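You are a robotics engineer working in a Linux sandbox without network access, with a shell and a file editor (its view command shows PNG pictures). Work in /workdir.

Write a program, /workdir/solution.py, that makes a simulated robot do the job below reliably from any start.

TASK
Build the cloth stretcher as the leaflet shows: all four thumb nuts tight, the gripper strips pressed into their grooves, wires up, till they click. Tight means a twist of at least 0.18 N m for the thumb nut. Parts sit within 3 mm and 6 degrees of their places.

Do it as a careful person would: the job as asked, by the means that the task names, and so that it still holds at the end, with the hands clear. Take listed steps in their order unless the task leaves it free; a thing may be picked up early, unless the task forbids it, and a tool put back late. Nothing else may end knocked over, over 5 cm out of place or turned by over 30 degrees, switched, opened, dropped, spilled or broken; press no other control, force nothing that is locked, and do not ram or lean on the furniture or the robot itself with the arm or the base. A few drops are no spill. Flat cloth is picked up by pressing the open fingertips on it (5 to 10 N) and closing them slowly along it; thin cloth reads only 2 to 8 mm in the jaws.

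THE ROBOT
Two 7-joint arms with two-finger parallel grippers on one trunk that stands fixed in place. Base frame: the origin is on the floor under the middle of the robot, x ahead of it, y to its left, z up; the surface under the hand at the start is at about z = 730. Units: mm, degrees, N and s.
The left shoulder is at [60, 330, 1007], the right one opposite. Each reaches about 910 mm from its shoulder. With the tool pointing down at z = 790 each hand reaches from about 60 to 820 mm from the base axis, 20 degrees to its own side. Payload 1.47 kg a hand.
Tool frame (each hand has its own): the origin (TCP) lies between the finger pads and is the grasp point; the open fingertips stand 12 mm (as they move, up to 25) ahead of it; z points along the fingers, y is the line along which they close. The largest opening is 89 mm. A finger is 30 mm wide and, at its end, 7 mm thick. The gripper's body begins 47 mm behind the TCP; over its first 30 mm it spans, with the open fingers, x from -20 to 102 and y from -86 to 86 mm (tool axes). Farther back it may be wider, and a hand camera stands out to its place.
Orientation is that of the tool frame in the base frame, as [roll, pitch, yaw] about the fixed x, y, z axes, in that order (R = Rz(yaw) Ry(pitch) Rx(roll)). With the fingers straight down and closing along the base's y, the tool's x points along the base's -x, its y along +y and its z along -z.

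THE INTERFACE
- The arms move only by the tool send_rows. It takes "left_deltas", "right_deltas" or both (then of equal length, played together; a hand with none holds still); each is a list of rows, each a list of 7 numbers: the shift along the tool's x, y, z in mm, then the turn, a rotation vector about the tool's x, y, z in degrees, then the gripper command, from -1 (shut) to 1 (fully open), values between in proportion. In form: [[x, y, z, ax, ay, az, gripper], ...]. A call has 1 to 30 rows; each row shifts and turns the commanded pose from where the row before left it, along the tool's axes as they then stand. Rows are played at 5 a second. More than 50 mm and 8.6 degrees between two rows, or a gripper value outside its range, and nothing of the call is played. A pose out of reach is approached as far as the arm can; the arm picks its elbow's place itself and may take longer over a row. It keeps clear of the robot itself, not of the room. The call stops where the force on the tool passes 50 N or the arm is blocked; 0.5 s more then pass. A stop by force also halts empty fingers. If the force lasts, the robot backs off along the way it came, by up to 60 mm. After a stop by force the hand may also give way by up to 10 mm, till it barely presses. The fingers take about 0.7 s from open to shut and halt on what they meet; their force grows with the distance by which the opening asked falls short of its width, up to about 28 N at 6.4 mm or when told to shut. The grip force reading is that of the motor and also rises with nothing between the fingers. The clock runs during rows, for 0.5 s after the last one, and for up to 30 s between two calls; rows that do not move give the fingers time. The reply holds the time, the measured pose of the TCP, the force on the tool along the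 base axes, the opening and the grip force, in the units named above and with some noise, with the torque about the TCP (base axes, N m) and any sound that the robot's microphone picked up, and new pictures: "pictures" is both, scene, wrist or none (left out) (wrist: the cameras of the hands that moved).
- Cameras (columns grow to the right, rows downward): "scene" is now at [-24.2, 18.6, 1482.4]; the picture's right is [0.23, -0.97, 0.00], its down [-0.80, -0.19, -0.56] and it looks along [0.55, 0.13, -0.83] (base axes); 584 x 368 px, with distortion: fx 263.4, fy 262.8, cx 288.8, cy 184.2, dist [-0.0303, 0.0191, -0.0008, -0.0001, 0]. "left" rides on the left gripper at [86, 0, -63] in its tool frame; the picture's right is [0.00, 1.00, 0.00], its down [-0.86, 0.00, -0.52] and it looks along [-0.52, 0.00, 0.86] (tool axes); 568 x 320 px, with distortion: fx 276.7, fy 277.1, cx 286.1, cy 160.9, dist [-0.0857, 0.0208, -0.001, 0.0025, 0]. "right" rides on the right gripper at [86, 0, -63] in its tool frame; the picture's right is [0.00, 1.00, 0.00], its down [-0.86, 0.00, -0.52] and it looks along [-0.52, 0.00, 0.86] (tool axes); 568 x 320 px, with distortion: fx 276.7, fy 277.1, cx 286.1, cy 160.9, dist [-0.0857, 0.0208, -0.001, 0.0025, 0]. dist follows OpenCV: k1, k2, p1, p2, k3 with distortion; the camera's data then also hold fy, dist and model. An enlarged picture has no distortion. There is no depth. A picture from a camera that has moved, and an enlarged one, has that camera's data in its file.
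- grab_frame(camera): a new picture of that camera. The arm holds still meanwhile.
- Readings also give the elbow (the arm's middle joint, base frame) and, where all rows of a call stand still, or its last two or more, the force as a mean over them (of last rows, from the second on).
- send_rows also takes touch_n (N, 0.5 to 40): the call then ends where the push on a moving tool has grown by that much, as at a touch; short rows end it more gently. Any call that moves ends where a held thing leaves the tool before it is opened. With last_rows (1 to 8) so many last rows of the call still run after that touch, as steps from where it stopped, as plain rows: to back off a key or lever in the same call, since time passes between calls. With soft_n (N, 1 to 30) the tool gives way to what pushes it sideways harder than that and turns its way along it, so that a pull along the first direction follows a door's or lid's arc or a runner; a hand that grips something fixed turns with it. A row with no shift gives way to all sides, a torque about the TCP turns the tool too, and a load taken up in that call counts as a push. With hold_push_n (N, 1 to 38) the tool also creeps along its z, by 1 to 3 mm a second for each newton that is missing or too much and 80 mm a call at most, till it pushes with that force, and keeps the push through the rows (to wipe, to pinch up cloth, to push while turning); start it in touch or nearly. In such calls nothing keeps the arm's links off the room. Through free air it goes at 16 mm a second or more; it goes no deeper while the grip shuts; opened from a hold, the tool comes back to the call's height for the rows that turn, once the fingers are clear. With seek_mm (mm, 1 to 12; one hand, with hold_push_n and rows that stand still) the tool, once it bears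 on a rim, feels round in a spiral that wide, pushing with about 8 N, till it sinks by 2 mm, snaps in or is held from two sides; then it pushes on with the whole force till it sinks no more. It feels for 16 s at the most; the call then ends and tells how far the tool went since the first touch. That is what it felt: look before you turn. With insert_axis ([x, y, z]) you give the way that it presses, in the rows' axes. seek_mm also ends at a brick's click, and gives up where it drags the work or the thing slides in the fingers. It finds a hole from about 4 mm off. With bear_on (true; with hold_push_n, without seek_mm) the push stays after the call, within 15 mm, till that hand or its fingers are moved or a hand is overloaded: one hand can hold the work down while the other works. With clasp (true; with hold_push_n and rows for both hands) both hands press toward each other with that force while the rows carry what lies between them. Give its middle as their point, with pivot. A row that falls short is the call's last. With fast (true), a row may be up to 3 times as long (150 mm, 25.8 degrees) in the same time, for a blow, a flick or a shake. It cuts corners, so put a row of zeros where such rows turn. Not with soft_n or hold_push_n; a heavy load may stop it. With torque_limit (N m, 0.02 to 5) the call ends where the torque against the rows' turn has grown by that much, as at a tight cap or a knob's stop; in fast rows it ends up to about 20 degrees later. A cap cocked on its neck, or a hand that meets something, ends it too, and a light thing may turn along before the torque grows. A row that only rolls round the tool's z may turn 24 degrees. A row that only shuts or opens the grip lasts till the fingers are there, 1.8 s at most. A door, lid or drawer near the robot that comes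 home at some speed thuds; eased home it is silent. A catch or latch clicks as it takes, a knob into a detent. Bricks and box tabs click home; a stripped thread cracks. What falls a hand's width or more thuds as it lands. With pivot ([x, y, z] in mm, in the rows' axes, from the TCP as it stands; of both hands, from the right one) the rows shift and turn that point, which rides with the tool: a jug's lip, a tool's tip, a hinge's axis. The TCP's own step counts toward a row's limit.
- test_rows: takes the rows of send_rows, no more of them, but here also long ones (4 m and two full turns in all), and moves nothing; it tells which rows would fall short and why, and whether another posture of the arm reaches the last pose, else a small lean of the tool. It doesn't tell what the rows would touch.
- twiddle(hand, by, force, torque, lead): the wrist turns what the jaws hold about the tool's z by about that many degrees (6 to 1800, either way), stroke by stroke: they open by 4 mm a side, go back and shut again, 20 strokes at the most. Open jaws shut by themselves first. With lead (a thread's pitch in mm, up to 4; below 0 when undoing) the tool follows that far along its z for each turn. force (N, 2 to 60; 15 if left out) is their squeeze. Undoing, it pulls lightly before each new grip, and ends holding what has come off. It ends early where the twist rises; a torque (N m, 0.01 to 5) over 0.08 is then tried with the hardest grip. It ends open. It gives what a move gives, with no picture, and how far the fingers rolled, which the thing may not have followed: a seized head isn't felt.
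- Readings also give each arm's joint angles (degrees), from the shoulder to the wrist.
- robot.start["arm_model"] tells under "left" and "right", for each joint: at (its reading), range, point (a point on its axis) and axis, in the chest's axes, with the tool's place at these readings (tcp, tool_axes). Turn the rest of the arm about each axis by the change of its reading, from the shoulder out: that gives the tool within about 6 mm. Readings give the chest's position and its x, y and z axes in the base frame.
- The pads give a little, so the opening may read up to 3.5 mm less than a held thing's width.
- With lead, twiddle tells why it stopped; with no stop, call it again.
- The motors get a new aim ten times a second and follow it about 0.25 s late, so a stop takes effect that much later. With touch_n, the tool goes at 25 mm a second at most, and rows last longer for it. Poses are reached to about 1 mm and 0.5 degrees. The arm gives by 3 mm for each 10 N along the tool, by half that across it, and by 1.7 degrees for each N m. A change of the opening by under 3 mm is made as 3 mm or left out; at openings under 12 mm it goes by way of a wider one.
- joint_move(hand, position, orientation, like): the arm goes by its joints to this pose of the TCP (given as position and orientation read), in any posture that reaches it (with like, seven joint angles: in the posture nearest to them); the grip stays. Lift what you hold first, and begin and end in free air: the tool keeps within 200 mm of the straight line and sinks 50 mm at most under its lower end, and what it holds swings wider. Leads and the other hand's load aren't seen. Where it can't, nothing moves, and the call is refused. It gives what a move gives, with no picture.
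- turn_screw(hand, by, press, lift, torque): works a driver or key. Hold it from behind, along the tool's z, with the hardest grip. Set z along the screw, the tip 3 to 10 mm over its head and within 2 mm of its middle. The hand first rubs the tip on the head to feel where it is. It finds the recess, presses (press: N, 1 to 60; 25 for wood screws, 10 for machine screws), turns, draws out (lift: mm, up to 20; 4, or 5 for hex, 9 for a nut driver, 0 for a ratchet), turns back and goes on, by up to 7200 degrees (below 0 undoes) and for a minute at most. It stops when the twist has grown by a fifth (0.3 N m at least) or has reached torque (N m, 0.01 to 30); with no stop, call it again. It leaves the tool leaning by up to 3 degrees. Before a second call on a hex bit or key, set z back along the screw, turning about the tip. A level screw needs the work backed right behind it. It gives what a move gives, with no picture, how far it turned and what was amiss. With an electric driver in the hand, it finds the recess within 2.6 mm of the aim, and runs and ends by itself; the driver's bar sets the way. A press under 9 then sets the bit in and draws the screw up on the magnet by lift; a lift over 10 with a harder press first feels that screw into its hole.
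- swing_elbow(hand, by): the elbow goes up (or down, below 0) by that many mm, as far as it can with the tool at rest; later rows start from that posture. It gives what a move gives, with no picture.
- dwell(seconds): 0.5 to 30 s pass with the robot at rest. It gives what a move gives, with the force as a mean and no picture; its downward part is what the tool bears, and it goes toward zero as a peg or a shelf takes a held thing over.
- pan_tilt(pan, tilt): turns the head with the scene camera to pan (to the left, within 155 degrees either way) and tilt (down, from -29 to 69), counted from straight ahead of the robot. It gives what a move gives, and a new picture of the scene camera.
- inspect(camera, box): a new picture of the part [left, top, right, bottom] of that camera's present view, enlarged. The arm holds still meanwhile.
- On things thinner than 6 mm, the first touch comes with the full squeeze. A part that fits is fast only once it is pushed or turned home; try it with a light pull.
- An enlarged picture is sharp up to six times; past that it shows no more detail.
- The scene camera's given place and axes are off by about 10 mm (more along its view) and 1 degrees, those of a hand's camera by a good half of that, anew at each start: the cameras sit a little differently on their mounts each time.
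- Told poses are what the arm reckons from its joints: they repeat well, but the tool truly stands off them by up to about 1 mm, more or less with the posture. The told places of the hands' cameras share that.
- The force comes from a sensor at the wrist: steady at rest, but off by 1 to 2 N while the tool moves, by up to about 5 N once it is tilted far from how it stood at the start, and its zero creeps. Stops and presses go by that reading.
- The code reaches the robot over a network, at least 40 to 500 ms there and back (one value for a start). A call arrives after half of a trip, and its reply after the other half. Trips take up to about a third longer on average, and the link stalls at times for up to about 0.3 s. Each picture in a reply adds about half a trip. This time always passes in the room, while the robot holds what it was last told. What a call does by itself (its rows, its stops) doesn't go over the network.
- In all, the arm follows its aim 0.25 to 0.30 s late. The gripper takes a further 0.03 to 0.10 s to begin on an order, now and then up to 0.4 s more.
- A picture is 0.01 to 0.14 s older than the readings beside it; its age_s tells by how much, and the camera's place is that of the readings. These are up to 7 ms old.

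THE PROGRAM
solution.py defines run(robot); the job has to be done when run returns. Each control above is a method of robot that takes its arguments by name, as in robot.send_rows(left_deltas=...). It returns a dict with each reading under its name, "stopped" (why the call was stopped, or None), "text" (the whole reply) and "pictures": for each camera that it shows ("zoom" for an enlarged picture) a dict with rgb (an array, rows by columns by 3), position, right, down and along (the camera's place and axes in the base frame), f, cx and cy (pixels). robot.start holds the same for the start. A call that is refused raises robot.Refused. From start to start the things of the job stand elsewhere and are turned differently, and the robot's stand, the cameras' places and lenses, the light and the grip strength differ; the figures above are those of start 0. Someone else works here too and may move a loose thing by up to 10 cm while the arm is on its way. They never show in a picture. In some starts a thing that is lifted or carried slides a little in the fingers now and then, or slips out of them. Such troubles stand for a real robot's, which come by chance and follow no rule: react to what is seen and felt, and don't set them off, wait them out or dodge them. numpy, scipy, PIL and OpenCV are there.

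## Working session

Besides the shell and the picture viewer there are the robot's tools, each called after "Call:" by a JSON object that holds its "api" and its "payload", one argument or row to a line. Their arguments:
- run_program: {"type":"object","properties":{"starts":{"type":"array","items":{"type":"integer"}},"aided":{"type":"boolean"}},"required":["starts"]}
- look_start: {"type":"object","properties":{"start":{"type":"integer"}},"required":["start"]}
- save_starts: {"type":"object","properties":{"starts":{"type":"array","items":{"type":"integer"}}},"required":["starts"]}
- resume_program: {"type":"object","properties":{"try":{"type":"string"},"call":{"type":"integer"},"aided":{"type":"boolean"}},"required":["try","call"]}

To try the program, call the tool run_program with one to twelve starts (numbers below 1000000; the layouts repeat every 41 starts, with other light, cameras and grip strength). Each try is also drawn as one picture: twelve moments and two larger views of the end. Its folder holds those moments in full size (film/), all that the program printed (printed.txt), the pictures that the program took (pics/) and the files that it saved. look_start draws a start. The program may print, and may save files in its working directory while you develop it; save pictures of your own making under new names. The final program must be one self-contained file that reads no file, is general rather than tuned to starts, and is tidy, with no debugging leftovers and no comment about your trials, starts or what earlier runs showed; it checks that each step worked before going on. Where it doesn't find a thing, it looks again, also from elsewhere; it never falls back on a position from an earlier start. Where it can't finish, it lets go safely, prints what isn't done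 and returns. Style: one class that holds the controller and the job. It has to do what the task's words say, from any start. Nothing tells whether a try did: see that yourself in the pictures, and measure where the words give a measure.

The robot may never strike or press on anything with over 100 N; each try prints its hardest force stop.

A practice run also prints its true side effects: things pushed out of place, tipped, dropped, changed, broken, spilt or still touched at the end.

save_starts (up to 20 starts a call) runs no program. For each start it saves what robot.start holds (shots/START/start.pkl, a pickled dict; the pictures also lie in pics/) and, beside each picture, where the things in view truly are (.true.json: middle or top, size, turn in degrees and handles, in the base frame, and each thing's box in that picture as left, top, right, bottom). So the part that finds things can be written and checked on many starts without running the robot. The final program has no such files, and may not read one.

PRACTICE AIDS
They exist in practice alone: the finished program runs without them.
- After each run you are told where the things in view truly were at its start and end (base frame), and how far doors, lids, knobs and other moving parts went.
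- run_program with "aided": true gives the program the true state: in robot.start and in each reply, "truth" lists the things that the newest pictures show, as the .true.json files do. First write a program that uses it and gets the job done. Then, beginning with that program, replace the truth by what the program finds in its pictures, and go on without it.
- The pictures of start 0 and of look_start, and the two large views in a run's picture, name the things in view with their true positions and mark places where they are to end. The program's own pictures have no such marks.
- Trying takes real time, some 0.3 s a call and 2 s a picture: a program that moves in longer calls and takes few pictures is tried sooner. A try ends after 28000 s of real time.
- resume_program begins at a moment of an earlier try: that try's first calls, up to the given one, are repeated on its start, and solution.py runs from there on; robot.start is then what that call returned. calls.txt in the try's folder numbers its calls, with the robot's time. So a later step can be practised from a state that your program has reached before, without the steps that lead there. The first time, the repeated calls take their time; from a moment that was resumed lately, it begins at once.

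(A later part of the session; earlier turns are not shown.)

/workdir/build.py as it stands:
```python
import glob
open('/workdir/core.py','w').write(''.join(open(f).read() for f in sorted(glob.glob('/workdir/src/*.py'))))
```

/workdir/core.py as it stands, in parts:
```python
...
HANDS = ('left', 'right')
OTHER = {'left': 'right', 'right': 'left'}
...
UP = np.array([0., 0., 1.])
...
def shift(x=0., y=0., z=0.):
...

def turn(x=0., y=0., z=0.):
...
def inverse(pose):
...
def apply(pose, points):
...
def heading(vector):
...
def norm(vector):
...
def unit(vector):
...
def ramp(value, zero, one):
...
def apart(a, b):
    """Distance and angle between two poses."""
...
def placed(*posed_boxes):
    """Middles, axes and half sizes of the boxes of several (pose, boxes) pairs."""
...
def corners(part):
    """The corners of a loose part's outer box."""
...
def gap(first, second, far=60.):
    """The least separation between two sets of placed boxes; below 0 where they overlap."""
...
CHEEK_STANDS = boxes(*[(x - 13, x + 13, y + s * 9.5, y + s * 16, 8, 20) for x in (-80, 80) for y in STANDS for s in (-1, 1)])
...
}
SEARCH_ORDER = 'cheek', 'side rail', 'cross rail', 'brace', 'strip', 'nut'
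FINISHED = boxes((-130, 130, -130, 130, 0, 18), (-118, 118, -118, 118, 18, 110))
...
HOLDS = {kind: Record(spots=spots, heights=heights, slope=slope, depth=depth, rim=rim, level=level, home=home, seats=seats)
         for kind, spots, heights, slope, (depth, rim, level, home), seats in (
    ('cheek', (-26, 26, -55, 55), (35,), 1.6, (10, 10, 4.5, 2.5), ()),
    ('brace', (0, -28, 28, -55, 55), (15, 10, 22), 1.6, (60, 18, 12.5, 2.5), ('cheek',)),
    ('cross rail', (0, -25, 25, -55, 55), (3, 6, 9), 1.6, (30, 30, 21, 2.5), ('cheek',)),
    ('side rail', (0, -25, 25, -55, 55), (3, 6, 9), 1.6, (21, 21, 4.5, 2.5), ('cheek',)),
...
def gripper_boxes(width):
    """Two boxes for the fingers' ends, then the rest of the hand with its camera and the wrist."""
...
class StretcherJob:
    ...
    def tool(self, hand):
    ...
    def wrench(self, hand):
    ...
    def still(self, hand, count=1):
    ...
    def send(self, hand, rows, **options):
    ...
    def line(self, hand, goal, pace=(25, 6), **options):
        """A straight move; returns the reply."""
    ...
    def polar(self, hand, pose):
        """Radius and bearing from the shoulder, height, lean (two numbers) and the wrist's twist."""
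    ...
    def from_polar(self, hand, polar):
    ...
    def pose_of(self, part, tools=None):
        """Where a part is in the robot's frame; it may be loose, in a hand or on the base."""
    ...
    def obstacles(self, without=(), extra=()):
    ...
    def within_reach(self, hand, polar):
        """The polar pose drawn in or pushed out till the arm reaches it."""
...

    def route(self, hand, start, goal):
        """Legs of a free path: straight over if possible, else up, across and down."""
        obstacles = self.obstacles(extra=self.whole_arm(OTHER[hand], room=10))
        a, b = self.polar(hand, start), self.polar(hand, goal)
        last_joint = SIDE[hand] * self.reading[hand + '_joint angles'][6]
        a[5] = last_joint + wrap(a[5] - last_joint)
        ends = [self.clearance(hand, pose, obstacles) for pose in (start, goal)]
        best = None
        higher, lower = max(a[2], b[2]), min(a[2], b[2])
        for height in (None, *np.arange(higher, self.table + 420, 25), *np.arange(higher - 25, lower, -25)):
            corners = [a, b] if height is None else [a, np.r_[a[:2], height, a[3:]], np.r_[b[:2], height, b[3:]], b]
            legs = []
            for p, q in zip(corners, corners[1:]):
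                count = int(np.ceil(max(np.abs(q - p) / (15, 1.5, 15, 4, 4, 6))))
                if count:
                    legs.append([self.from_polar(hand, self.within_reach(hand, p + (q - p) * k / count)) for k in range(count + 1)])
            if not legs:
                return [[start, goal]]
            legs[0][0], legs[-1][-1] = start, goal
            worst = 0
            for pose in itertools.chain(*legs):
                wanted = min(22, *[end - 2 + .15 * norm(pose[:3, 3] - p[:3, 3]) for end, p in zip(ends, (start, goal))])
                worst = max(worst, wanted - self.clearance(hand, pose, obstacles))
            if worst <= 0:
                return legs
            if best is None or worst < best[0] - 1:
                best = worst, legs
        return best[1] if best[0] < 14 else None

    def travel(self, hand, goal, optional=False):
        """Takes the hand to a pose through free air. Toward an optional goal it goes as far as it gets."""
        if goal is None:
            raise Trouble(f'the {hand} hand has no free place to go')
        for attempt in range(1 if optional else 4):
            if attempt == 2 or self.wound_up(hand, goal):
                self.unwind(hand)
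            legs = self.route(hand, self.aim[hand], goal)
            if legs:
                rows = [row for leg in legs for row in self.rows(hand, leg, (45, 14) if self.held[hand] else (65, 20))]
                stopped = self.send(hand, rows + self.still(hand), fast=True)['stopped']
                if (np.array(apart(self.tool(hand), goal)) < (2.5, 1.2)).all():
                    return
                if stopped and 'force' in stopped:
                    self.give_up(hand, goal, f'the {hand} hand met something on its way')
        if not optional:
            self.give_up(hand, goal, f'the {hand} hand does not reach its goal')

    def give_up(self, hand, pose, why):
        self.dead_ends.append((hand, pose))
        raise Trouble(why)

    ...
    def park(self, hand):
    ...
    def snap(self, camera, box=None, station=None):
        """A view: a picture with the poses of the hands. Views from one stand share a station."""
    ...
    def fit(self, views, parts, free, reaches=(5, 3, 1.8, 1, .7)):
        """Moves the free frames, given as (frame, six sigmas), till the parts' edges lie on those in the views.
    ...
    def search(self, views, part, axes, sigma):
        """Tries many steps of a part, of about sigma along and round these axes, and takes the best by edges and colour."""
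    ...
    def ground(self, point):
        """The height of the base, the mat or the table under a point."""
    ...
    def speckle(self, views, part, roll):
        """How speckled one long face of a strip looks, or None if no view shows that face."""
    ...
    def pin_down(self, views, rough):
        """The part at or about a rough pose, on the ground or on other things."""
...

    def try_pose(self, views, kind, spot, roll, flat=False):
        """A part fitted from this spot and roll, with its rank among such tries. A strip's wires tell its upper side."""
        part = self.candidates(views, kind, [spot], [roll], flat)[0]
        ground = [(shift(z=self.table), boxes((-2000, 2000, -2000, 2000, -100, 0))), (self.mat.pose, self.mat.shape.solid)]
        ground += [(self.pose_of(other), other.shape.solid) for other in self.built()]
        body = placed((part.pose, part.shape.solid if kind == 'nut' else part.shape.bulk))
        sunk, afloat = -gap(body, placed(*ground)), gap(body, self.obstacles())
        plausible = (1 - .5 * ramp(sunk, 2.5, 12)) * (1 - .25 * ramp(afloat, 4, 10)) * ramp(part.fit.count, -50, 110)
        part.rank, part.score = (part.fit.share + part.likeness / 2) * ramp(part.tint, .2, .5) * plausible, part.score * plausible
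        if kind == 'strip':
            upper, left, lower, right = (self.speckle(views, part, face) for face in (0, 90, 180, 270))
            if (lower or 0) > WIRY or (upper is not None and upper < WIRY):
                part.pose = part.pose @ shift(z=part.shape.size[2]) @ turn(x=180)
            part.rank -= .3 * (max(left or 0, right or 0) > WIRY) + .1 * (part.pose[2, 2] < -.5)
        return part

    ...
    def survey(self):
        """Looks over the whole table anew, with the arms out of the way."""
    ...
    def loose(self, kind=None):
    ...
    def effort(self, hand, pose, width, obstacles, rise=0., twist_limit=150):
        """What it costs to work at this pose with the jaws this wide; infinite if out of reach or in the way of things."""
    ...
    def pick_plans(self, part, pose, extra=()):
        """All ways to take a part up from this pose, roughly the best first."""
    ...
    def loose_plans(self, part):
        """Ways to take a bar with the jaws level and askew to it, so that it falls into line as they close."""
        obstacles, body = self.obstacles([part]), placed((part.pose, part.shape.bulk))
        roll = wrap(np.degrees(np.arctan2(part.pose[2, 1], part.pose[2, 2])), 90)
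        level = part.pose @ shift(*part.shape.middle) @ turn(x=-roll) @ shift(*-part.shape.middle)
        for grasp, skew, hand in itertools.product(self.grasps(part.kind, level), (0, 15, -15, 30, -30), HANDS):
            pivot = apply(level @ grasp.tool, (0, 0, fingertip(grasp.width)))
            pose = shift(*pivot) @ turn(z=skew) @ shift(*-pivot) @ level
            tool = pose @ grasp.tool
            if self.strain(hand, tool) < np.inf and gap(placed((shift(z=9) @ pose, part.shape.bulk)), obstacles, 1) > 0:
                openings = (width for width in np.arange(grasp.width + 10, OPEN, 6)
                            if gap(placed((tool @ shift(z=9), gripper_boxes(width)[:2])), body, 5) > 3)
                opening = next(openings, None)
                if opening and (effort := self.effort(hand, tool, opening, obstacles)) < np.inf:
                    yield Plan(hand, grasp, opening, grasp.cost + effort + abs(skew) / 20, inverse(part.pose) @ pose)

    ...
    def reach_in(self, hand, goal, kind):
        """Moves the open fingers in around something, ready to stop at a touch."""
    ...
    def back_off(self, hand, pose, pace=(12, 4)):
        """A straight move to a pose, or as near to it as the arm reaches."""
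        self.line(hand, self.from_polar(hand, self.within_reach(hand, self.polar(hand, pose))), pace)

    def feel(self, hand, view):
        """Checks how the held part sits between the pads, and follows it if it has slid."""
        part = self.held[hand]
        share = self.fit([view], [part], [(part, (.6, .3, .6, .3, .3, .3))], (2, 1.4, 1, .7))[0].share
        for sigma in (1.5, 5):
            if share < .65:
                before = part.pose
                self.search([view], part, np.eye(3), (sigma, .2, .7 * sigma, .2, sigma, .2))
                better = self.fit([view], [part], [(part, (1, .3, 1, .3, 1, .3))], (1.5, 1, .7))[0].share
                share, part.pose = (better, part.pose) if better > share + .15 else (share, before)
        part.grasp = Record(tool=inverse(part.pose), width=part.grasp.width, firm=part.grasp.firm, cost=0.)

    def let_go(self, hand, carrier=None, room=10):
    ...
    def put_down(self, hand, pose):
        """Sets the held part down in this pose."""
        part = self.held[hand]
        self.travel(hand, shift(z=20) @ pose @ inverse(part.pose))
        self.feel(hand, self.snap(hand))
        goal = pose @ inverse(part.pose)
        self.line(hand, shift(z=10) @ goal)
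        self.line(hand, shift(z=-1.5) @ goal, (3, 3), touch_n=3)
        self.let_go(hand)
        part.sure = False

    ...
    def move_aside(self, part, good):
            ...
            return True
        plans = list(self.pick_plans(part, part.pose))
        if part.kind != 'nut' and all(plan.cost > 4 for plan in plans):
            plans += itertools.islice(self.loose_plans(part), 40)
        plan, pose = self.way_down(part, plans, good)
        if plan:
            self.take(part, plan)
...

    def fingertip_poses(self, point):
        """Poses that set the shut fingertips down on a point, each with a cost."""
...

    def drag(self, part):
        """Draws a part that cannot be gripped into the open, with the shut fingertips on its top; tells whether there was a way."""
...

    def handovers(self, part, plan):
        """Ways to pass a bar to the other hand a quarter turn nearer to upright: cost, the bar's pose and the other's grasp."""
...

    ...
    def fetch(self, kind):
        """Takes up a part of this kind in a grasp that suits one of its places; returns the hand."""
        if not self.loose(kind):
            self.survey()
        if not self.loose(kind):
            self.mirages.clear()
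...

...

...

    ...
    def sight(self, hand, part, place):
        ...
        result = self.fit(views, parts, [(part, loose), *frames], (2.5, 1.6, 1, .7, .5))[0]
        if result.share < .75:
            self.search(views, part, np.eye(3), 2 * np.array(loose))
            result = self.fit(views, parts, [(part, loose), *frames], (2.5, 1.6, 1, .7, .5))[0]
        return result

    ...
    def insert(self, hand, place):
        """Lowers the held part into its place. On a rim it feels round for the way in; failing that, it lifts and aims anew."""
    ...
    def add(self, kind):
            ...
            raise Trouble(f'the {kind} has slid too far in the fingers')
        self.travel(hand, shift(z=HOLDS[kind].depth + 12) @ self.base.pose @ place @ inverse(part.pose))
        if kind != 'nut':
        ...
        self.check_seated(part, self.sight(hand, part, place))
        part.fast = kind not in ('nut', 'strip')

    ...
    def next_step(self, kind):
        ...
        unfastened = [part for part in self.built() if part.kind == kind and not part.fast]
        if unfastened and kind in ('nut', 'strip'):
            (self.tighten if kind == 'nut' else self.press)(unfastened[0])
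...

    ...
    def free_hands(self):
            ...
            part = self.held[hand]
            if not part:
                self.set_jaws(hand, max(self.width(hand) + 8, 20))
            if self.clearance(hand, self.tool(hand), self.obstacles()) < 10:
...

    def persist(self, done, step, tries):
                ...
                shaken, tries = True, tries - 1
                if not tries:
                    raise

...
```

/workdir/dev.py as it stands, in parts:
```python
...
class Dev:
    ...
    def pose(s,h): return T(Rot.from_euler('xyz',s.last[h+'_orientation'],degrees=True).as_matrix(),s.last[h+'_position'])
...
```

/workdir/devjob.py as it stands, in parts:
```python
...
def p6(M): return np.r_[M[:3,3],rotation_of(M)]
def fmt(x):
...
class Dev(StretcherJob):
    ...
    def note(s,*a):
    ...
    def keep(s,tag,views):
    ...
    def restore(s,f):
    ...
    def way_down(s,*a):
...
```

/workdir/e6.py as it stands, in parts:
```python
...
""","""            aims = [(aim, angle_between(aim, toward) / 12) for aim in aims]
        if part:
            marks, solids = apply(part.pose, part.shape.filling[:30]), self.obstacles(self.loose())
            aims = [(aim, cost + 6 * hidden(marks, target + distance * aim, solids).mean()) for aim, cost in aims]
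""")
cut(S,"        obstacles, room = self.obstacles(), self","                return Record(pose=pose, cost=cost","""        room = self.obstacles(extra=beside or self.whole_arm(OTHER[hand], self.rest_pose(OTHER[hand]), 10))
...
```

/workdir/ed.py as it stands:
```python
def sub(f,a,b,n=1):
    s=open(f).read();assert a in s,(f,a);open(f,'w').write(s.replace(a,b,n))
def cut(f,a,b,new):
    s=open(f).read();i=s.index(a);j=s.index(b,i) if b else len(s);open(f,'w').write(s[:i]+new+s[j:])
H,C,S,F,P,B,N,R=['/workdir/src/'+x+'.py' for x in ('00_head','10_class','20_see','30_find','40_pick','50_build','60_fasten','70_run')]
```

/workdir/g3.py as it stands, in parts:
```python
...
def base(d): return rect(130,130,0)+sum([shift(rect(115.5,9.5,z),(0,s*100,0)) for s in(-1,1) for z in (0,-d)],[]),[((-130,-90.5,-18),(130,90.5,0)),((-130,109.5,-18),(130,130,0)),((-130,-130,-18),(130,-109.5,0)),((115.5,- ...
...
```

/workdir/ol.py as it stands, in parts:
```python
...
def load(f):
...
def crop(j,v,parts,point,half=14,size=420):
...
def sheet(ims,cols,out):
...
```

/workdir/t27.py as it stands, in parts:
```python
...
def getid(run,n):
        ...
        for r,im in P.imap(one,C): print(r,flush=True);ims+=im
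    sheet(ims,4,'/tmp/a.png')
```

```bash
cd /workdir && grep -l DRAG runs/*/log.txt; cat > e17.py <<'EOF'
from ed import *
# slides
sub(P,'''        part.grasp = Record(tool=inverse(part.pose), width=part.grasp.width, firm=part.grasp.firm, cost=0.)
''','''        self.follow_slide([view], part)
        part.grasp = Record(tool=inverse(part.pose), width=part.grasp.width, firm=part.grasp.firm, cost=0.)

    def follow_slide(self, views, part):
        """Looks for a tall held part further out along the fingers, and takes that pose if it fits clearly better."""
        def merit():
            return self.search(views, part, np.eye(3), (.2, .1, .2, .1, .2, .1)) + self.fit(views, [part], [], (.7,))[0].share

        if part.kind in SMALL:
            return
        start, fingers = part.pose, placed((np.eye(4), gripper_boxes(part.grasp.width - 6)[:2]))
        options = [(merit() + .35, 0, start)]
        for slide in range(3, 40, 6):
            if gap(placed((shift(z=slide - 3) @ start, part.shape.bulk)), fingers) < 0:
                part.pose = shift(z=slide) @ start
                self.search(views, part, np.eye(3), (3, .2, 2.5, .2, 4, .2))
                self.fit(views, [part], [(part, (1, .3, 1, .3, 1, .3))], (1.5, 1, .7))
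                options.append((merit(), slide, part.pose))
        part.pose = max(options)[2]

    def carry(self, hand, pose):
        """Brings the held part to a pose. A tall one may slide far on the way, so it is looked at before the last of its descent."""
        part = self.held[hand]
        if part.kind not in SMALL:
            self.travel(hand, self.reachable(hand, shift(z=part.shape.size[2] / 2) @ pose @ inverse(part.pose)))
            self.feel(hand, self.snap(hand))
        self.travel(hand, pose @ inverse(part.pose))
''')
sub(H,'''SEARCH_ORDER =''','''SMALL = 'nut', 'strip'
SEARCH_ORDER =''')
sub(P,'''        self.travel(hand, shift(z=20) @ pose @ inverse(part.pose))
        self.feel(hand, self.snap(hand))
''','''        self.carry(hand, shift(z=20) @ pose)
        self.feel(hand, self.snap(hand))
''')
sub(B,'''self.travel(hand, shift(z=HOLDS[kind].depth + 12) @ self.base.pose @ place @ inverse(part.pose))''','''self.carry(hand, shift(z=HOLDS[kind].depth + 12) @ self.base.pose @ place)''')
sub(B,'''kind not in ('nut', 'strip')''','''kind not in SMALL''')
sub(R,'''kind in ('nut', 'strip')''','''kind in SMALL''')
sub(B,'''        if result.share < .75:
            self.search(''','''        if result.share < .75:
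            if part.carrier == hand:
                self.follow_slide(views, part)
            self.search(''')
sub(P,'''self.line(hand, self.from_polar(hand, self.within_reach(hand, self.polar(hand, pose))), pace)''','''self.line(hand, self.reachable(hand, pose), pace)''')
sub(C,'''    def route(self''','''    def reachable(self, hand, pose):
        return self.from_polar(hand, self.within_reach(hand, self.polar(hand, pose)))

    def route(self''')
sub(R,'''            if not part:
                self.set_jaws''','''            if part:
                self.feel(hand, self.snap(hand))
            else:
                self.set_jaws''')
# contact in travel
sub(C,'''                stopped = self.send(hand, rows + self.still(hand), fast=True)['stopped']
                if (np.array(apart(self.tool(hand), goal)) < (2.5, 1.2)).all():
                    return
                if stopped and 'force' in stopped:
                    self.give_up(hand, goal, f'the {hand} hand met something on its way')
''','''                before = self.unloaded[hand]
                stopped = self.send(hand, rows + self.still(hand), fast=True)['stopped']
                if 'force' in (stopped or '') or (norm((self.wrench(hand) - before)[:3]) > 4.5 and self.relieve(hand)):
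                    self.give_up(hand, goal, f'the {hand} hand met something on its way')
                if (np.array(apart(self.tool(hand), goal)) < (2.5, 1.2)).all():
                    return
''')
sub(C,'''    def give_up(self''','''    def relieve(self, hand):
        """Lifts the hand a little; tells whether that took a load off it."""
        before = self.wrench(hand)
        self.back_off(hand, shift(z=40) @ self.tool(hand), (8, 3))
        self.unloaded[hand] = self.wrench(hand)
        return norm((self.wrench(hand) - before)[:3]) > 3

    def give_up(self''')
# unsupported poses
sub(F,'''        plausible = (1 - .5 * ramp(sunk, 2.5, 12)) * (1 - .25 * ramp(afloat, 4, 10)) * ramp(part.fit.count, -50, 110)
''','''        unsupported = max(ramp(afloat, 4, 10), ramp(self.teeter(part), 2.5, 6))
        plausible = (1 - .5 * ramp(sunk, 2.5, 12)) * (1 - .25 * unsupported) * ramp(part.fit.count, -50, 110)
''')
sub(F,'''    def try_pose(self''','''    def teeter(self, part):
        """How far a bar with nothing to lean on is from lying flat on the ground."""
        points = corners(part)
        grounds = [self.ground(point) for point in points]
        if part.kind == 'nut' or np.ptp(grounds) or gap(placed((shift(z=grounds[0] + 6 - points[:, 2].min()) @ part.pose, part.shape.bulk)), self.obstacles(), 5) < 4:
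            return 0
        return np.sort(points[:, 2])[3] - grounds[0]

    def try_pose(self''')
# vain searches
sub(B,'''        if not self.loose(kind):
            self.survey()
''','')
sub(R,'''if not tries:''','''if not tries or self.vain_searches > 3:''')
sub(P,'(0, 15, -15, 30, -30), HANDS','(0, 15, -15, 30, -30, 45, -45), HANDS')
EOF
python e17.py && python build.py && ls runs/035_start26/st | grep -n aside | head; grep -n -i "aside\|TROUBLE\|DRAG" runs/035_start26/log.txt | head -20
```

```text
runs/032_start41/log.txt
runs/032_start49/log.txt
runs/032_start60/log.txt
runs/033_start0/log.txt
runs/033_start4/log.txt
runs/034_start46/log.txt
runs/034_start55/log.txt
runs/035_start26/log.txt
runs/035_start29/log.txt
3:0050_aside.pkl
104:0504_aside.pkl
150:0710_aside.pkl
156:0730_aside.pkl
162:0750_aside.pkl
168:0769_aside.pkl
174:0788_aside.pkl
180:0807_aside.pkl
186:0826_aside.pkl
192:0845_aside.pkl
7:50 t80 ASIDE brace
16:63 t101 aside True
226:504 t1155 ASIDE nut
235:518 t1185 aside True
330:710 t1613 ASIDE strip
332:710 t1613 DRAG strip
333:710 t1613 aside False
334:710 t1613 TROUBLE there is no way to take the strip to its place
340:730 t1640 ASIDE strip
342:730 t1640 DRAG strip
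343:730 t1640 aside False
344:730 t1640 TROUBLE there is no way to take the strip to its place
350:750 t1666 ASIDE strip
352:750 t1666 DRAG strip
353:750 t1666 aside False
354:750 t1666 TROUBLE there is no way to take the strip to its place
360:769 t1691 ASIDE strip
362:769 t1691 DRAG strip
363:769 t1691 aside False
364:769 t1691 TROUBLE there is no way to take the strip to its place
```

```bash
cd /workdir && grep -h -A3 DRAG runs/03[2-4]*/log.txt runs/035_start29/log.txt | grep -v "way_down" | cut -c1-170 | head -50; cat > e18.py <<'EOF'
from ed import *
cut(F,'''    def teeter(self''','''    def try_pose(self''','''    def teeter(self, part):
        """How far a bar with nothing to lean on is from lying flat on the ground."""
        points = corners(part)
        grounds = [self.ground(point) for point in points]
        props = [(self.pose_of(other), other.shape.bulk) for other in self.parts] + [(f.pose, f.boxes) for f in self.fixtures[1:]]
        leans = np.ptp(grounds) > 0 or gap(placed((part.pose, part.shape.bulk)), placed((self.mat.pose, CHEEK_STANDS), *props), 5) < 4
        return 0 if leans or part.kind == 'nut' else np.sort(points[:, 2])[3] - grounds[0]

''')
EOF
python e18.py && python build.py
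```

```text
645 t1394 DRAG nut
646 t1404 UNWIND left (-160.10 56.90 129.80 132.10 -40.10 91.80 40.20)
654 t1421 aside True
658 t1425 identify {kind=nut pose=[ 346.38 -345.58  772.24   -6.8  -102.58 -145.25] tint=1.00} {share=0.70 count=18} tilt 70.57
--
469 t804 DRAG nut
469 t804 aside False
469 t804 TROUBLE there is no way to take the nut to its place
472 t818 UNWIND left (-24.90 -32.40 -24.20 134.90 -13.00 75.60 13.00)
--
743 t1533 DRAG nut
743 t1533 aside False
743 t1533 TROUBLE there is no way to take the nut to its place
746 t1544 UNWIND right (-20.30 -33.40 -27.80 134.70 -15.30 76.30 14.90)
--
816 t1662 DRAG nut
819 t1669  > send_rows {'touch_n': 4} stopped in row 9 (right hand): the force on the tool changed by as much as was asked; the commanded pose now lies on the row's line,
821 t1675 aside True
822 t1677 UNWIND right (-86.10 -32.70 24.90 135.00 13.60 75.50 -13.40)
--
249 t420 DRAG cheek
252 t428  > send_rows {'touch_n': 4} stopped in row 7 (right hand): the force on the tool changed by as much as was asked; the commanded pose now lies on the row's line, 
254 t433 aside True
255 t438 UNWIND right (-26.80 -32.40 -22.60 135.40 -12.40 75.10 12.00)
--
381 t678 DRAG cheek
384 t686  > send_rows {'touch_n': 4} stopped in row 6 (right hand): the force on the tool changed by as much as was asked; the commanded pose now lies on the row's line, 
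386 t692 aside True
388 t697 UNWIND right (-26.40 -31.70 -22.90 134.80 -12.30 75.30 12.30)
--
507 t922 DRAG cheek
510 t930  > send_rows {'touch_n': 4} stopped in row 6 (right hand): the force on the tool changed by as much as was asked; the commanded pose now lies on the row's line, 
512 t934 aside True
517 t946 identify {kind=cheek pose=[ 687.58  -76.37  755.45    0.01   -0.01 -177.28] tint=0.65} {share=0.90 count=572} tilt 0.01
--
525 t967 DRAG cheek
528 t975  > send_rows {'touch_n': 4} stopped in row 7 (right hand): the force on the tool changed by as much as was asked; the commanded pose now lies on the row's line, 
530 t979 aside True
531 t983 UNWIND right (-15.40 -34.90 -31.30 134.70 -17.80 76.60 17.30)
--
548 t1018 DRAG cheek
551 t1027  > send_rows {'touch_n': 4} stopped in row 7 (right hand): the force on the tool changed by as much as was asked; the commanded pose now lies on the row's line,
553 t1032 aside True
554 t1037 UNWIND right (-26.30 -32.20 -23.10 135.10 -12.50 75.20 12.00)
--
842 t1578 DRAG cheek
845 t1586  > send_rows {'touch_n': 4} stopped in row 8 (right hand): the force on the tool changed by as much as was asked; the commanded pose now lies on the row's line,
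847 t1592 aside True
852 t1603 identify {kind=cheek pose=[ 693.09  -44.46  856.      5.83 -179.91    0.  ] tint=0.21} {share=0.30 count=405} tilt 180.00
--
```

```bash
cd /workdir && for r in 033_start0 033_start4 034_start46 034_start55 035_start29; do echo == $r; grep -n -B4 -A12 DRAG runs/$r/log.txt | grep "identify\|DRAG\|TROUB\|take " | cut -c1-150 | head -12; done
```

```text
== 033_start0
8-49 t66 identify {kind=side rail pose=[520.77 467.23 737.97  -0.01   0.01  89.78] tint=0.99} {share=0.99 count=542} tilt 0.01
9:49 t66 DRAG side rail
11-58 t84 identify {kind=side rail pose=[521.32 452.45 737.95  -0.     0.01  89.68] tint=0.99} {share=0.99 count=542} tilt 0.01
12-62 t90 identify {kind=nut pose=[ 450.21 -150.51  738.4    -0.      0.      0.16] tint=0.88} {share=0.96 count=151} tilt 0.00
13:62 t90 DRAG nut
15-71 t111 identify {kind=nut pose=[ 463.09 -162.66  738.15   -0.      0.     -0.43] tint=0.88} {share=0.94 count=150} tilt 0.00
17-79 t126 identify {kind=strip pose=[ 407.92 -152.78  738.36   -0.      0.     86.66] tint=0.92} {share=0.91 count=182} tilt 0.00
18:79 t126 DRAG strip
21-94 t160 identify {kind=strip pose=[ 407.35 -160.29  738.17   -0.     -0.     86.67] tint=0.92} {share=0.81 count=202} tilt 0.00
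22-98 t166 identify {kind=brace pose=[553.33 310.01 738.57   0.     0.    -0.21] tint=0.98} {share=0.96 count=430} tilt 0.00
23:98 t166 DRAG brace
26-112 t197 identify {kind=brace pose=[564.43 321.51 738.41   0.     0.     1.16] tint=0.98} {share=0.98 count=431} tilt 0.00
== 033_start4
8-48 t77 identify {kind=side rail pose=[447.2  367.5  738.65  -0.    -0.    90.16] tint=1.00} {share=0.96 count=542} tilt 0.00
9:48 t77 DRAG side rail
10-57 t97 identify {kind=side rail pose=[400.19 380.05 738.45  -0.     0.    93.9 ] tint=1.00} {share=0.95 count=587} tilt 0.00
11-61 t115 identify {kind=side rail pose=[400.62 380.08 738.5    0.     0.    93.87] tint=1.00} {share=0.93 count=608} tilt 0.00
12-65 t123 identify {kind=nut pose=[ 407.68 -170.83  739.26   -0.      0.      0.35] tint=0.93} {share=0.92 count=151} tilt 0.00
13:65 t123 DRAG nut
16-78 t158 identify {kind=nut pose=[ 399.21 -182.08  739.59   -0.      0.      0.36] tint=0.93} {share=0.95 count=150} tilt 0.00
17-82 t164 identify {kind=strip pose=[ 465.7  -248.37  738.89   -0.     -0.      0.2 ] tint=0.63} {share=0.76 count=202} tilt 0.00
18:82 t164 DRAG strip
20-91 t191 identify {kind=strip pose=[ 375.84 -285.05  758.85 -119.2  -118.93   14.64] tint=0.69} {share=0.59 count=201} tilt 165.20
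22-99 t211 identify {kind=brace pose=[552.51 211.34 738.97   0.    -0.     0.17] tint=1.00} {share=0.95 count=440} tilt 0.00
23:99 t211 DRAG brace
== 034_start46
122-326 t510 identify {kind=cross rail pose=[ 809.21   39.77  755.75 -130.11 -124.38   -0.  ] tint=1.00} {share=0.90 count=411} tilt 180.00
126:326 t510 DRAG cross rail
129-335 t531 identify {kind=cross rail pose=[ 811.71   58.62  755.53 -129.77 -124.73    0.  ] tint=0.99} {share=0.90 count=412} tilt 180.00
133:335 t531 DRAG cross rail
136-344 t552 identify {kind=cross rail pose=[ 813.17   76.84  755.8  -129.48 -125.03    0.01] tint=1.00} {share=0.85 count=413} tilt 180.00
140:344 t552 DRAG cross rail
143-353 t572 identify {kind=cross rail pose=[ 815.15   94.58  755.94 -129.13 -125.4     0.  ] tint=0.99} {share=0.85 count=414} tilt 180.00
147:353 t572 DRAG cross rail
150-362 t592 identify {kind=cross rail pose=[ 816.94  110.97  755.81 -128.7  -125.84    0.01] tint=0.99} {share=0.85 count=414} tilt 180.00
151-362 t592 TROUBLE there is no way to take the cross rail to its place
156-378 t613 identify {kind=cross rail pose=[ 817.38  111.42  755.22 -128.61 -125.93   -0.  ] tint=1.00} {share=0.92 count=416} tilt 180.00
160:378 t613 DRAG cross rail
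== 034_start55
195-497 t806 identify {kind=nut pose=[491.11  58.92 756.45   0.    -0.    -0.26] tint=0.88} {share=0.94 count=161} tilt 0.00
199:497 t806 DRAG nut
204-506 t850 identify {kind=nut pose=[478.37  45.62 756.23   0.     0.     0.33] tint=0.89} {share=0.95 count=149} tilt 0.00
205-506 t850 take nut left {tool=[ -0.     0.    27.25 180.    -0.53   0.  ] cost=0.00} 40.00 1.09 [0. 0. 0.]
288-690 t1406 identify {kind=nut pose=[ 532.2  -102.76  738.42    0.     -0.     -0.3 ] tint=0.90} {share=0.95 count=151} tilt 0.00
291:690 t1406 DRAG nut
296-699 t1436 identify {kind=nut pose=[ 519.86 -115.87  740.26    5.32   -0.58    0.89] tint=0.92} {share=0.94 count=165} tilt 5.35
297-699 t1436 take nut left {tool=[   0.21    1.81   26.47  123.3  -125.24    5.14] cost=0.00} 40.00 0.87 [0. 0. 0.]
== 035_start29
74-214 t305 identify {kind=brace pose=[602.32 373.72 746.45  89.99   1.34   1.34] tint=1.00} {share=0.98 count=478} tilt 90.00
78:214 t305 DRAG brace
81-223 t324 identify {kind=brace pose=[602.66 391.36 746.41  89.98   2.12   2.13] tint=1.00} {share=0.94 count=478} tilt 90.00
84-223 t324 take brace left {tool=[60.02 27.95 18.   89.64 -9.42 -9.42] cost=2.95} 50.00 4.04 [0. 0. 0.]
```

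```bash
cd /workdir && cat > e19.py <<'EOF'
from ed import *
cut(P,'''    def drag(self, part):''','''    def handovers(''','''    def drags(self, part):
        """Ways to draw a part over the ground, the best first: hand, pose of the shut fingertips, step, and whether they go behind it.

        They press on its top unless that would topple it.
        """
        obstacles, middle, sizes = self.obstacles([part]), apply(part.pose, part.shape.middle), part.shape.size
        height = abs(part.pose[2, 2]) * sizes[2] + norm(part.pose[2, int(part.kind != 'nut'):2]) * sizes[1]
        top = shift(*middle + height / 2 * UP) @ turn(z=heading(part.pose[:3, 0]))
        now, options = gap(placed((part.pose, part.shape.bulk)), obstacles), []
        tall = part.kind != 'nut' and height > .8 * abs(part.pose[2, 1:3]) @ sizes[:0:-1]
        for distance, angle in itertools.product((20, 40, 70), range(0, 360, 90 if tall else 45)):
            step = distance * (top @ turn(z=angle))[:3, 0]
            way = [placed((shift(*share * step + 2 * UP) @ part.pose, part.shape.bulk)) for share in (.25, .5, .75, 1)]
            inward = self.ground(middle + 2 * step) > self.table or step @ (self.mat.pose[:3, 3] - middle) > 0
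            if inward and min(gap(body, obstacles) for body in way) > min(now, 0) - 1:
                plans = itertools.islice(self.pick_plans(part, shift(*step) @ part.pose), 4)
                far = min(norm(middle + step - shoulder) for shoulder in self.shoulder.values())
                options.append((min((plan.cost for plan in plans), default=far / 20) + distance / 40, len(options), step, tall and angle % 180 > 0))
        for _, _, step, behind in sorted(options):
            points = [shift(*(4 - height) * UP - back * unit(step)) @ top for back in (20, 28, 36)] if behind else [top]
            stages = (0, self.obstacles() if behind else obstacles), (.5, obstacles), (1, obstacles)
            touches = [(cost + k / 2 + sum(self.effort(hand, shift(*share * step) @ pose, 0, things) for share, things in stages), hand, pose)
                       for k, point in enumerate(points) for cost, pose in self.fingertip_poses(point) for hand in HANDS]
            cost, hand, pose = min(touches, key=lambda touch: touch[0])
            if cost < np.inf:
                yield hand, pose, step, behind

    def drag(self, part):
        """Draws a part that cannot be gripped into the open; tells whether there was a way."""
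        way = next(self.drags(part), None)
        if not way:
            return False
        hand, pose, step, behind = way
        self.park(OTHER[hand])
        self.grip[hand] = -1.
        self.travel(hand, pose @ shift(z=-50))
        if behind:
            self.reach_in(hand, pose, part.kind)
            self.line(hand, shift(*step) @ pose, (4, 2), touch_n=10)
        else:
            self.line(hand, shift(z=6) @ pose)
            if self.line(hand, shift(z=-8) @ pose, (2, 2), touch_n=3)['stopped']:
                rows = self.still(hand, 4) + self.rows(hand, [self.aim[hand], shift(*step) @ self.aim[hand]], (4, 2))
                self.send(hand, rows, hold_push_n=5, insert_axis=(-pose[2, :3]).tolist())
        part.pose, part.sure = shift(*.7 * (self.tool(hand) - pose)[:2, 3]) @ part.pose, False
        self.back_off(hand, shift(z=6) @ self.aim[hand] @ shift(z=-45))
        return True

''')
EOF
python e19.py && python build.py && cat > t38.py <<'EOF'
from ol import *
for f,kind in (('runs/035_start26/st/0710_aside.pkl','strip'),('runs/034_start46/st/0326_aside.pkl','cross rail'),('runs/035_start29/st/0214_aside.pkl','brace')):
    j,V=load(f);p=[p for p in j.loose(kind) if p.sure][-1];print(f,fmt(p.pose),j.mat.pose[:2,3])
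    t=time.time();print(len(list(j.pick_plans(p,p.pose))),[(q.hand,round(q.cost,1),p6(q.askew)[5].round()) for q in itertools.islice(j.loose_plans(p),5)],time.time()-t)
    for w in itertools.islice(j.drags(p),3): print(fmt(w),j.polar(w[0],w[1]),time.time()-t)
EOF
python t38.py
```

```text
runs/035_start26/st/0710_aside.pkl [ 844.95 -161.88  730.04    0.     -0.    105.41] [552.3  189.77]
0 [('right', np.float64(6.1), np.float64(-45.0)), ('right', np.float64(6.4), np.float64(-45.0)), ('right', np.float64(7.3), np.float64(45.0)), ('right', np.float64(6.5), np.float64(-45.0)), ('right', np.float64(6.2), np.float64(-45.0))] 0.466388463973999
(right [ 866.58 -155.92  760.9  -162.9   -22.03  -59.29] [-67.48 -18.6 0. ] True) [825.15  12.18 760.9    2.25 -39.94   3.23] 1.351963996887207
(right [ 866.58 -155.92  760.9  -162.9   -22.03  -59.29] [-38.56 -10.63 0. ] True) [825.15  12.18 760.9    2.25 -39.94   3.23] 1.5931272506713867
(right [ 866.58 -155.92  760.9  -162.9   -22.03  -59.29] [-19.28 -5.31 0. ] True) [825.15  12.18 760.9    2.25 -39.94   3.23] 1.8307030200958252
runs/034_start46/st/0326_aside.pkl [ 809.21   39.77  755.75 -130.11 -124.38   -0.  ] [652.61 -10.42]
0 [] 1.068413496017456
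(right [ 806.21   35.08  782.61 -134.59  -73.72  -48.99] [-39.96 1.8 0. ] False) [830.73  26.05 782.61  20.82 -34.15  31.37] 3.857187271118164
(left [811.26  39.67 783.11 175.5   -3.95  37.3 ] [-26.98 29.53 0. ] False) [805.57 -21.14 783.11   7.64 -22.75  18.56] 3.955348253250122
(right [ 804.27   37.2   782.61 -156.35  -38.14  -56.91] [-19.98 0.9 0. ] False) [829.93  26.25 782.61   0.82 -39.99   1.17] 4.053251028060913
runs/035_start29/st/0214_aside.pkl [602.32 373.72 746.45  89.99   1.34   1.34] [601.55 189.94]
0 [] 1.5593745708465576
(left [602.85 355.73 778.61 125.37 129.16   0.  ] [-0.59 19.99 0. ] False) [543.56   2.71 778.61   0.     0.    88.99] 4.76116156578064
(left [602.85 355.73 778.61 125.37 129.16   0.  ] [-69.97 -2.08 0. ] False) [543.56   2.71 778.61   0.     0.    88.99] 4.919024229049683
(left [602.85 355.73 778.61 125.37 129.16   0.  ] [-39.98 -1.19 0. ] False) [543.56   2.71 778.61   0.     0.    88.99] 5.076042890548706
```

```bash
cd /workdir && cat > e20.py <<'EOF'
from ed import *
sub(P,'''        plans = list(self.pick_plans(part, part.pose))
        if part.kind != 'nut' and all(plan.cost > 4 for plan in plans):
            plans += itertools.islice(self.loose_plans(part), 40)
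        plan, pose = self.way_down(part, plans, good)
''','''        plans = list(self.pick_plans(part, part.pose))
        askew = itertools.islice(self.loose_plans(part), 40) if part.kind != 'nut' and all(plan.cost > 4 for plan in plans) else ()
        plan, pose = self.way_down(part, [*plans, *askew], good)
''')
EOF
python e20.py && python build.py && cat > solution.py <<'EOF'
import sys
sys.path.insert(0,'/workdir')
from devjob import *
class D2(Dev):
    def loose_plans(s,p): return iter(())
def run(robot):
    j=D2(robot);j.restore('/workdir/runs/035_start26/st/0710_aside.pkl')
    try:
        j.run();j.keep('end',[]);j.note('END','cpu',time.process_time(),'real',time.time()-j.t0)
    except Exception as e:
        j.note(traceback.format_exc());print('FAIL',e)
EOF
sed -n 708,712p runs/035_start26/calls.txt | cut -c1-150
```

```text
708 1610.7 s inspect
709 1613.4 s send_rows
710 1613.7 s inspect
711 1616.2 s send_rows
712 1617.2 s send_rows
```

Call:
{"api": "resume_program", "payload": {
  "try": "035_start26",
  "call": 710
}}

```text
start 26: the program ran to its end; ended at 1923 s after 180 calls; force stops 0; side effects: none; picture: runs/036_start26/film.png
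truly, at the start (base frame, mm): side cheek middle [552.0, 12.0, 788.0], turned 0.0 degrees; side cheek middle [552.0, -42.0, 788.0], turned 0.0 degrees; brace middle [552.0, 361.0, 756.0], turned 0.0 degrees; cross rail middle [672.0, 518.0, 747.0], turned -90.0 degrees; cross rail middle [597.0, 518.0, 747.0], turned -90.0 degrees; side rail middle [522.0, 518.0, 747.0], turned -90.0 degrees; side rail middle [433.0, 573.0, 747.0], turned -100.0 degrees; thumb nut middle [422.0, -259.0, 745.0], turned -132.0 degrees; thumb nut middle [526.0, -312.0, 737.0], turned 149.0 degrees; thumb nut middle [447.0, -84.0, 745.0], turned -95.0 degrees; thumb nut middle [495.0, -200.0, 745.0], turned 162.0 degrees; gripper strip middle [640.0, -98.0, 746.0], turned 0.0 degrees; gripper strip middle [656.0, -160.0, 746.0], turned -4.0 degrees; gripper strip middle [380.0, 86.0, 746.0], turned 86.0 degrees; gripper strip middle [844.0, -162.0, 738.0], turned -75.0 degrees; stretcher base middle [562.0, 190.0, 747.0], turned -90.0 degrees
truly, at the end (base frame, mm): side cheek middle [560.0, 287.0, 796.0], turned -1.0 degrees; side cheek middle [555.0, 87.0, 796.0], turned -1.0 degrees; brace middle [557.0, 187.0, 775.0], turned 89.0 degrees; cross rail middle [457.0, 190.0, 825.0], turned -91.0 degrees; cross rail middle [657.0, 185.0, 825.0], turned -92.0 degrees; side rail middle [560.0, 288.0, 825.0], turned 179.0 degrees; side rail middle [554.0, 88.0, 825.0], turned 179.0 degrees; thumb nut middle [660.0, 285.0, 841.0], turned -128.0 degrees; thumb nut middle [655.0, 85.0, 841.0], turned 159.0 degrees; thumb nut middle [460.0, 290.0, 841.0], turned -156.0 degrees; thumb nut middle [455.0, 90.0, 841.0], turned -176.0 degrees; gripper strip middle [457.0, 190.0, 837.0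], turned 89.0 degrees; gripper strip middle [554.0, 88.0, 837.0], turned -1.0 degrees; gripper strip middle [560.0, 288.0, 837.0], turned 179.0 degrees; gripper strip middle [657.0, 185.0, 837.0], turned 88.0 degrees; yellow t-shirt middle [565.0, -660.0, 732.0], its own corners (two of the hem, then the upper outer ends) [[383.0, -795.0, 732.0], [383.0, -526.0, 735.0], [653.0, -451.0, 733.0], [653.0, -869.0, 733.0]], the middle of its top edge [726.0, -660.0, 732.0], 100% lying open
The stretcher is built.
```

```bash
cd /workdir && ls runs | tail -3 && head -30 runs/036_start26/log.txt | cut -c1-190; cat sq.py | head -40
```

```text
035_start28
035_start29
036_start26
710 t1614 room cpu 0.00
710 t1614 ADD strip cpu 1.09 real 10089.75
714 t1620 identify {kind=strip pose=[ 844.86 -161.55  730.09   -0.      0.    105.53] tint=1.00} {share=0.93 count=202} tilt 0.00
714 t1620 ASIDE strip
714 t1620 way_down cpu 0.19
714 t1620 DRAG strip
714 t1620 UNWIND right (47.40 43.70 -39.30 82.70 6.30 44.10 147.00)
723 t1645 aside True
727 t1649 identify {kind=strip pose=[ 783.98 -178.41  729.72    0.      0.    104.38] tint=1.00} {share=0.98 count=203} tilt 0.00
727 t1649 ASIDE strip
727 t1649 way_down cpu 0.18
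727 t1649 DRAG strip
732 t1661 aside True
736 t1666 identify {kind=strip pose=[ 769.7  -183.03  742.8  -113.27 -139.89    0.  ] tint=1.00} {share=0.98 count=179} tilt 180.00
736 t1666 ASIDE strip
736 t1666 ROLL
736 t1666 way_down cpu 0.18
736 t1666 DRAG strip
741 t1678 aside True
745 t1683 identify {kind=strip pose=[ 757.49 -185.16  742.83 -113.68 -139.56    0.  ] tint=1.00} {share=0.99 count=202} tilt 180.00
745 t1683 ASIDE strip
745 t1683 ROLL
745 t1683 take strip right {tool=[-20.     0.   -18.89  -0.    -0.    -0.  ] cost=0.20} 30.00 1.78 [0. 0. 0.]
747 t1690 seize {share=0.83 count=58} 1.00
752 t1698 feel {share=0.77 count=40} moved [ 0. -0.05 -0.03 0. -0. 0.01]
752 t1698 taken w 15.60
754 t1702 feel {share=0.81 count=32} moved [ 0. -0.04 -0.02 0. -0.01 0.03]
756 t1707 seize {share=0.94 count=83} 1.00
762 t1719 UNWIND right (-159.80 57.00 129.70 131.60 -39.90 92.10 40.10)
766 t1725 feel {share=0.58 count=88} moved [-0.02 -0. -0.1 0. -0.03 0. ]
"""summary with routine items squeezed out"""
import subprocess,sys,re
t=subprocess.run(['python','sm.py',sys.argv[1]],capture_output=True,text=True).stdout
t=re.sub(r' TIGHTEN \.\d\dz\S+ tw\d+ \.\d\dz\S+ tw\d+T \.\d\dz\S+',' T',t)
t=re.sub(r' PRESS \.\d\dz\S+ P:snap \.\d\dz\S+',' P',t)
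t=re.sub(r' \.[89]\dz-?\d\.\d| \.00z-?\d\.\d','',t);t=re.sub(r' U(?= )','',t)
t=t.replace('cross rail','cr').replace('side rail','sr').replace('  ',' ').replace('runs/','').replace('the ','')
t=re.sub(r'((?: \| [^|]*?!![^|]*)) ?(?:\1)+',r'\1 (rep)',t)
print(t)
```

View /workdir/runs/036_start26/film.png

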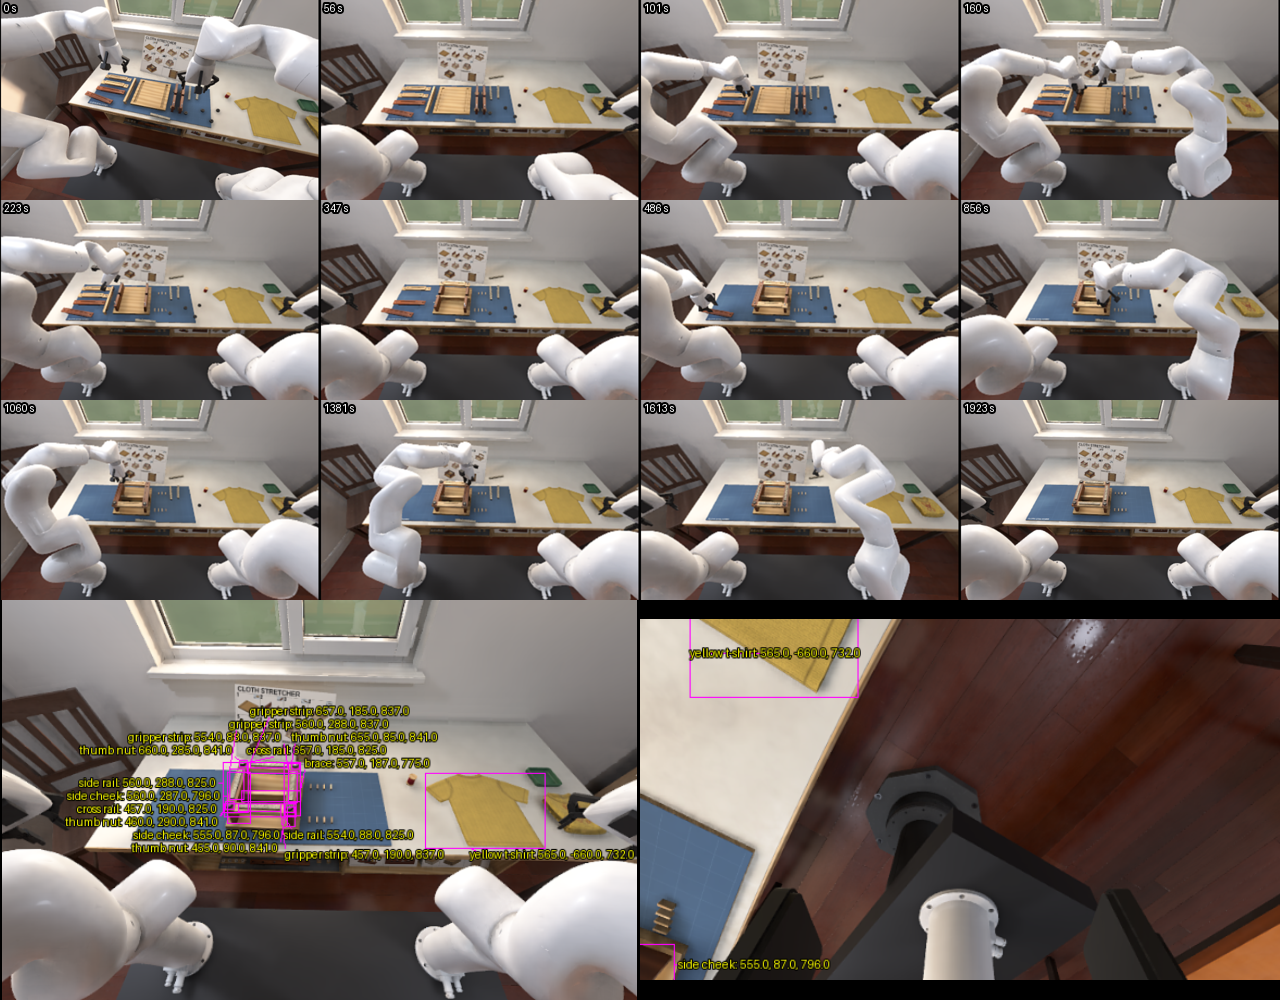

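```bash
cd /workdir && grep -n "identify\|ROLL\|TROUB\|take \|put_down\|pressed" runs/036_start26/log.txt | cut -c1-170; cat > t39.py <<'EOF'
from t27 import *
ims=[]
for n in sorted(int(f[-11:-7]) for f in glob.glob('runs/036_start26/st/*_id.pkl')):
    import shutil,os
    if not glob.glob('runs/036_start26/st/*stock.pkl'): shutil.copy(sorted(glob.glob('runs/035_start26/st/*stock.pkl'))[0],'runs/036_start26/st/')
    j,V,rough=getid('036_start26',n);p=j.pin_down(V,rough)
    print(n,fmt(p.pose),[[None if (x:=j.speckle([v],p,r)) is None else round(x,3) for r in (0,90,180,270)] for v in V])
    mid=apply(p.pose,p.shape.middle)
    for v in V:
        im=crop(j,v,[],mid,half=45,size=300);cv2.putText(im,str(n),(3,14),0,.5,(0,255,255),1);ims.append(im)
sheet(ims,4,'/tmp/a.png')
EOF
python t39.py
```

```text
3:714 t1620 identify {kind=strip pose=[ 844.86 -161.55  730.09   -0.      0.    105.53] tint=1.00} {share=0.93 count=202} tilt 0.00
9:727 t1649 identify {kind=strip pose=[ 783.98 -178.41  729.72    0.      0.    104.38] tint=1.00} {share=0.98 count=203} tilt 0.00
14:736 t1666 identify {kind=strip pose=[ 769.7  -183.03  742.8  -113.27 -139.89    0.  ] tint=1.00} {share=0.98 count=179} tilt 180.00
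16:736 t1666 ROLL
20:745 t1683 identify {kind=strip pose=[ 757.49 -185.16  742.83 -113.68 -139.56    0.  ] tint=1.00} {share=0.99 count=202} tilt 180.00
22:745 t1683 ROLL
23:745 t1683 take strip right {tool=[-20.     0.   -18.89  -0.    -0.    -0.  ] cost=0.20} 30.00 1.78 [0. 0. 0.]
33:766 t1725 put_down left [395.18 -34.79 745.94 -69.21  69.41 -69.4 ]
38:780 t1752 identify {kind=strip pose=[409.52 -36.57 746.17  69.02 -69.69 -69.69] tint=0.91} {share=0.93 count=179} tilt 90.00
39:780 t1752 TROUBLE there is no way to take the strip to its place
43:796 t1772 identify {kind=strip pose=[409.38 -36.53 745.97 -69.55 -68.87  68.87] tint=0.89} {share=0.96 count=206} tilt 90.00
45:796 t1772 ROLL
46:796 t1772 take strip left {tool=[   0.    -19.84    6.5    -0.   -127.28 -127.28] cost=0.00} 27.00 0.38 [0. 0. 0.]
57:821 t1819 put_down right [401.67 -34.81 737.94   0.01   0.01  89.84]
62:835 t1843 identify {kind=strip pose=[401.73 -34.63 737.72  -0.     0.    89.48] tint=1.00} {share=0.93 count=180} tilt 0.00
63:835 t1843 take strip left {tool=[  0.    -0.    31.89   0.   180.     0.  ] cost=0.00} 30.00 0.38 [0. 0. 0.]
80:880 t1908 pressed snap [-3.2 0.3 24.7 -0.02 0.04 -0.01] [-0.18 0.29 0.59]
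714 [ 844.86 -161.55  730.09   -0.      0.    105.53] [[0.01, None, None, None], [0.154, None, None, 0.008]]
727 [ 783.98 -178.41  729.72    0.      0.    104.38] [[0.01, None, None, None], [0.018, None, None, None]]
736 [ 769.7  -183.03  742.8  -113.27 -139.89    0.  ] [[None, None, 0.01, None], [None, None, 0.015, None]]
745 [ 757.49 -185.16  742.83 -113.68 -139.56    0.  ] [[None, None, 0.011, None], [None, None, 0.013, None]]
780 [409.52 -36.57 746.17  69.02 -69.69 -69.69] [[None, None, None, 0.002], [None, None, 0.004, 0.003]]
796 [409.38 -36.53 745.97 -69.55 -68.87  68.87] [[None, 0.002, None, None], [None, 0.003, 0.004, None]]
835 [401.73 -34.63 737.72  -0.     0.    89.48] [[0.01, None, None, None], [0.078, 0.008, None, None]]
```

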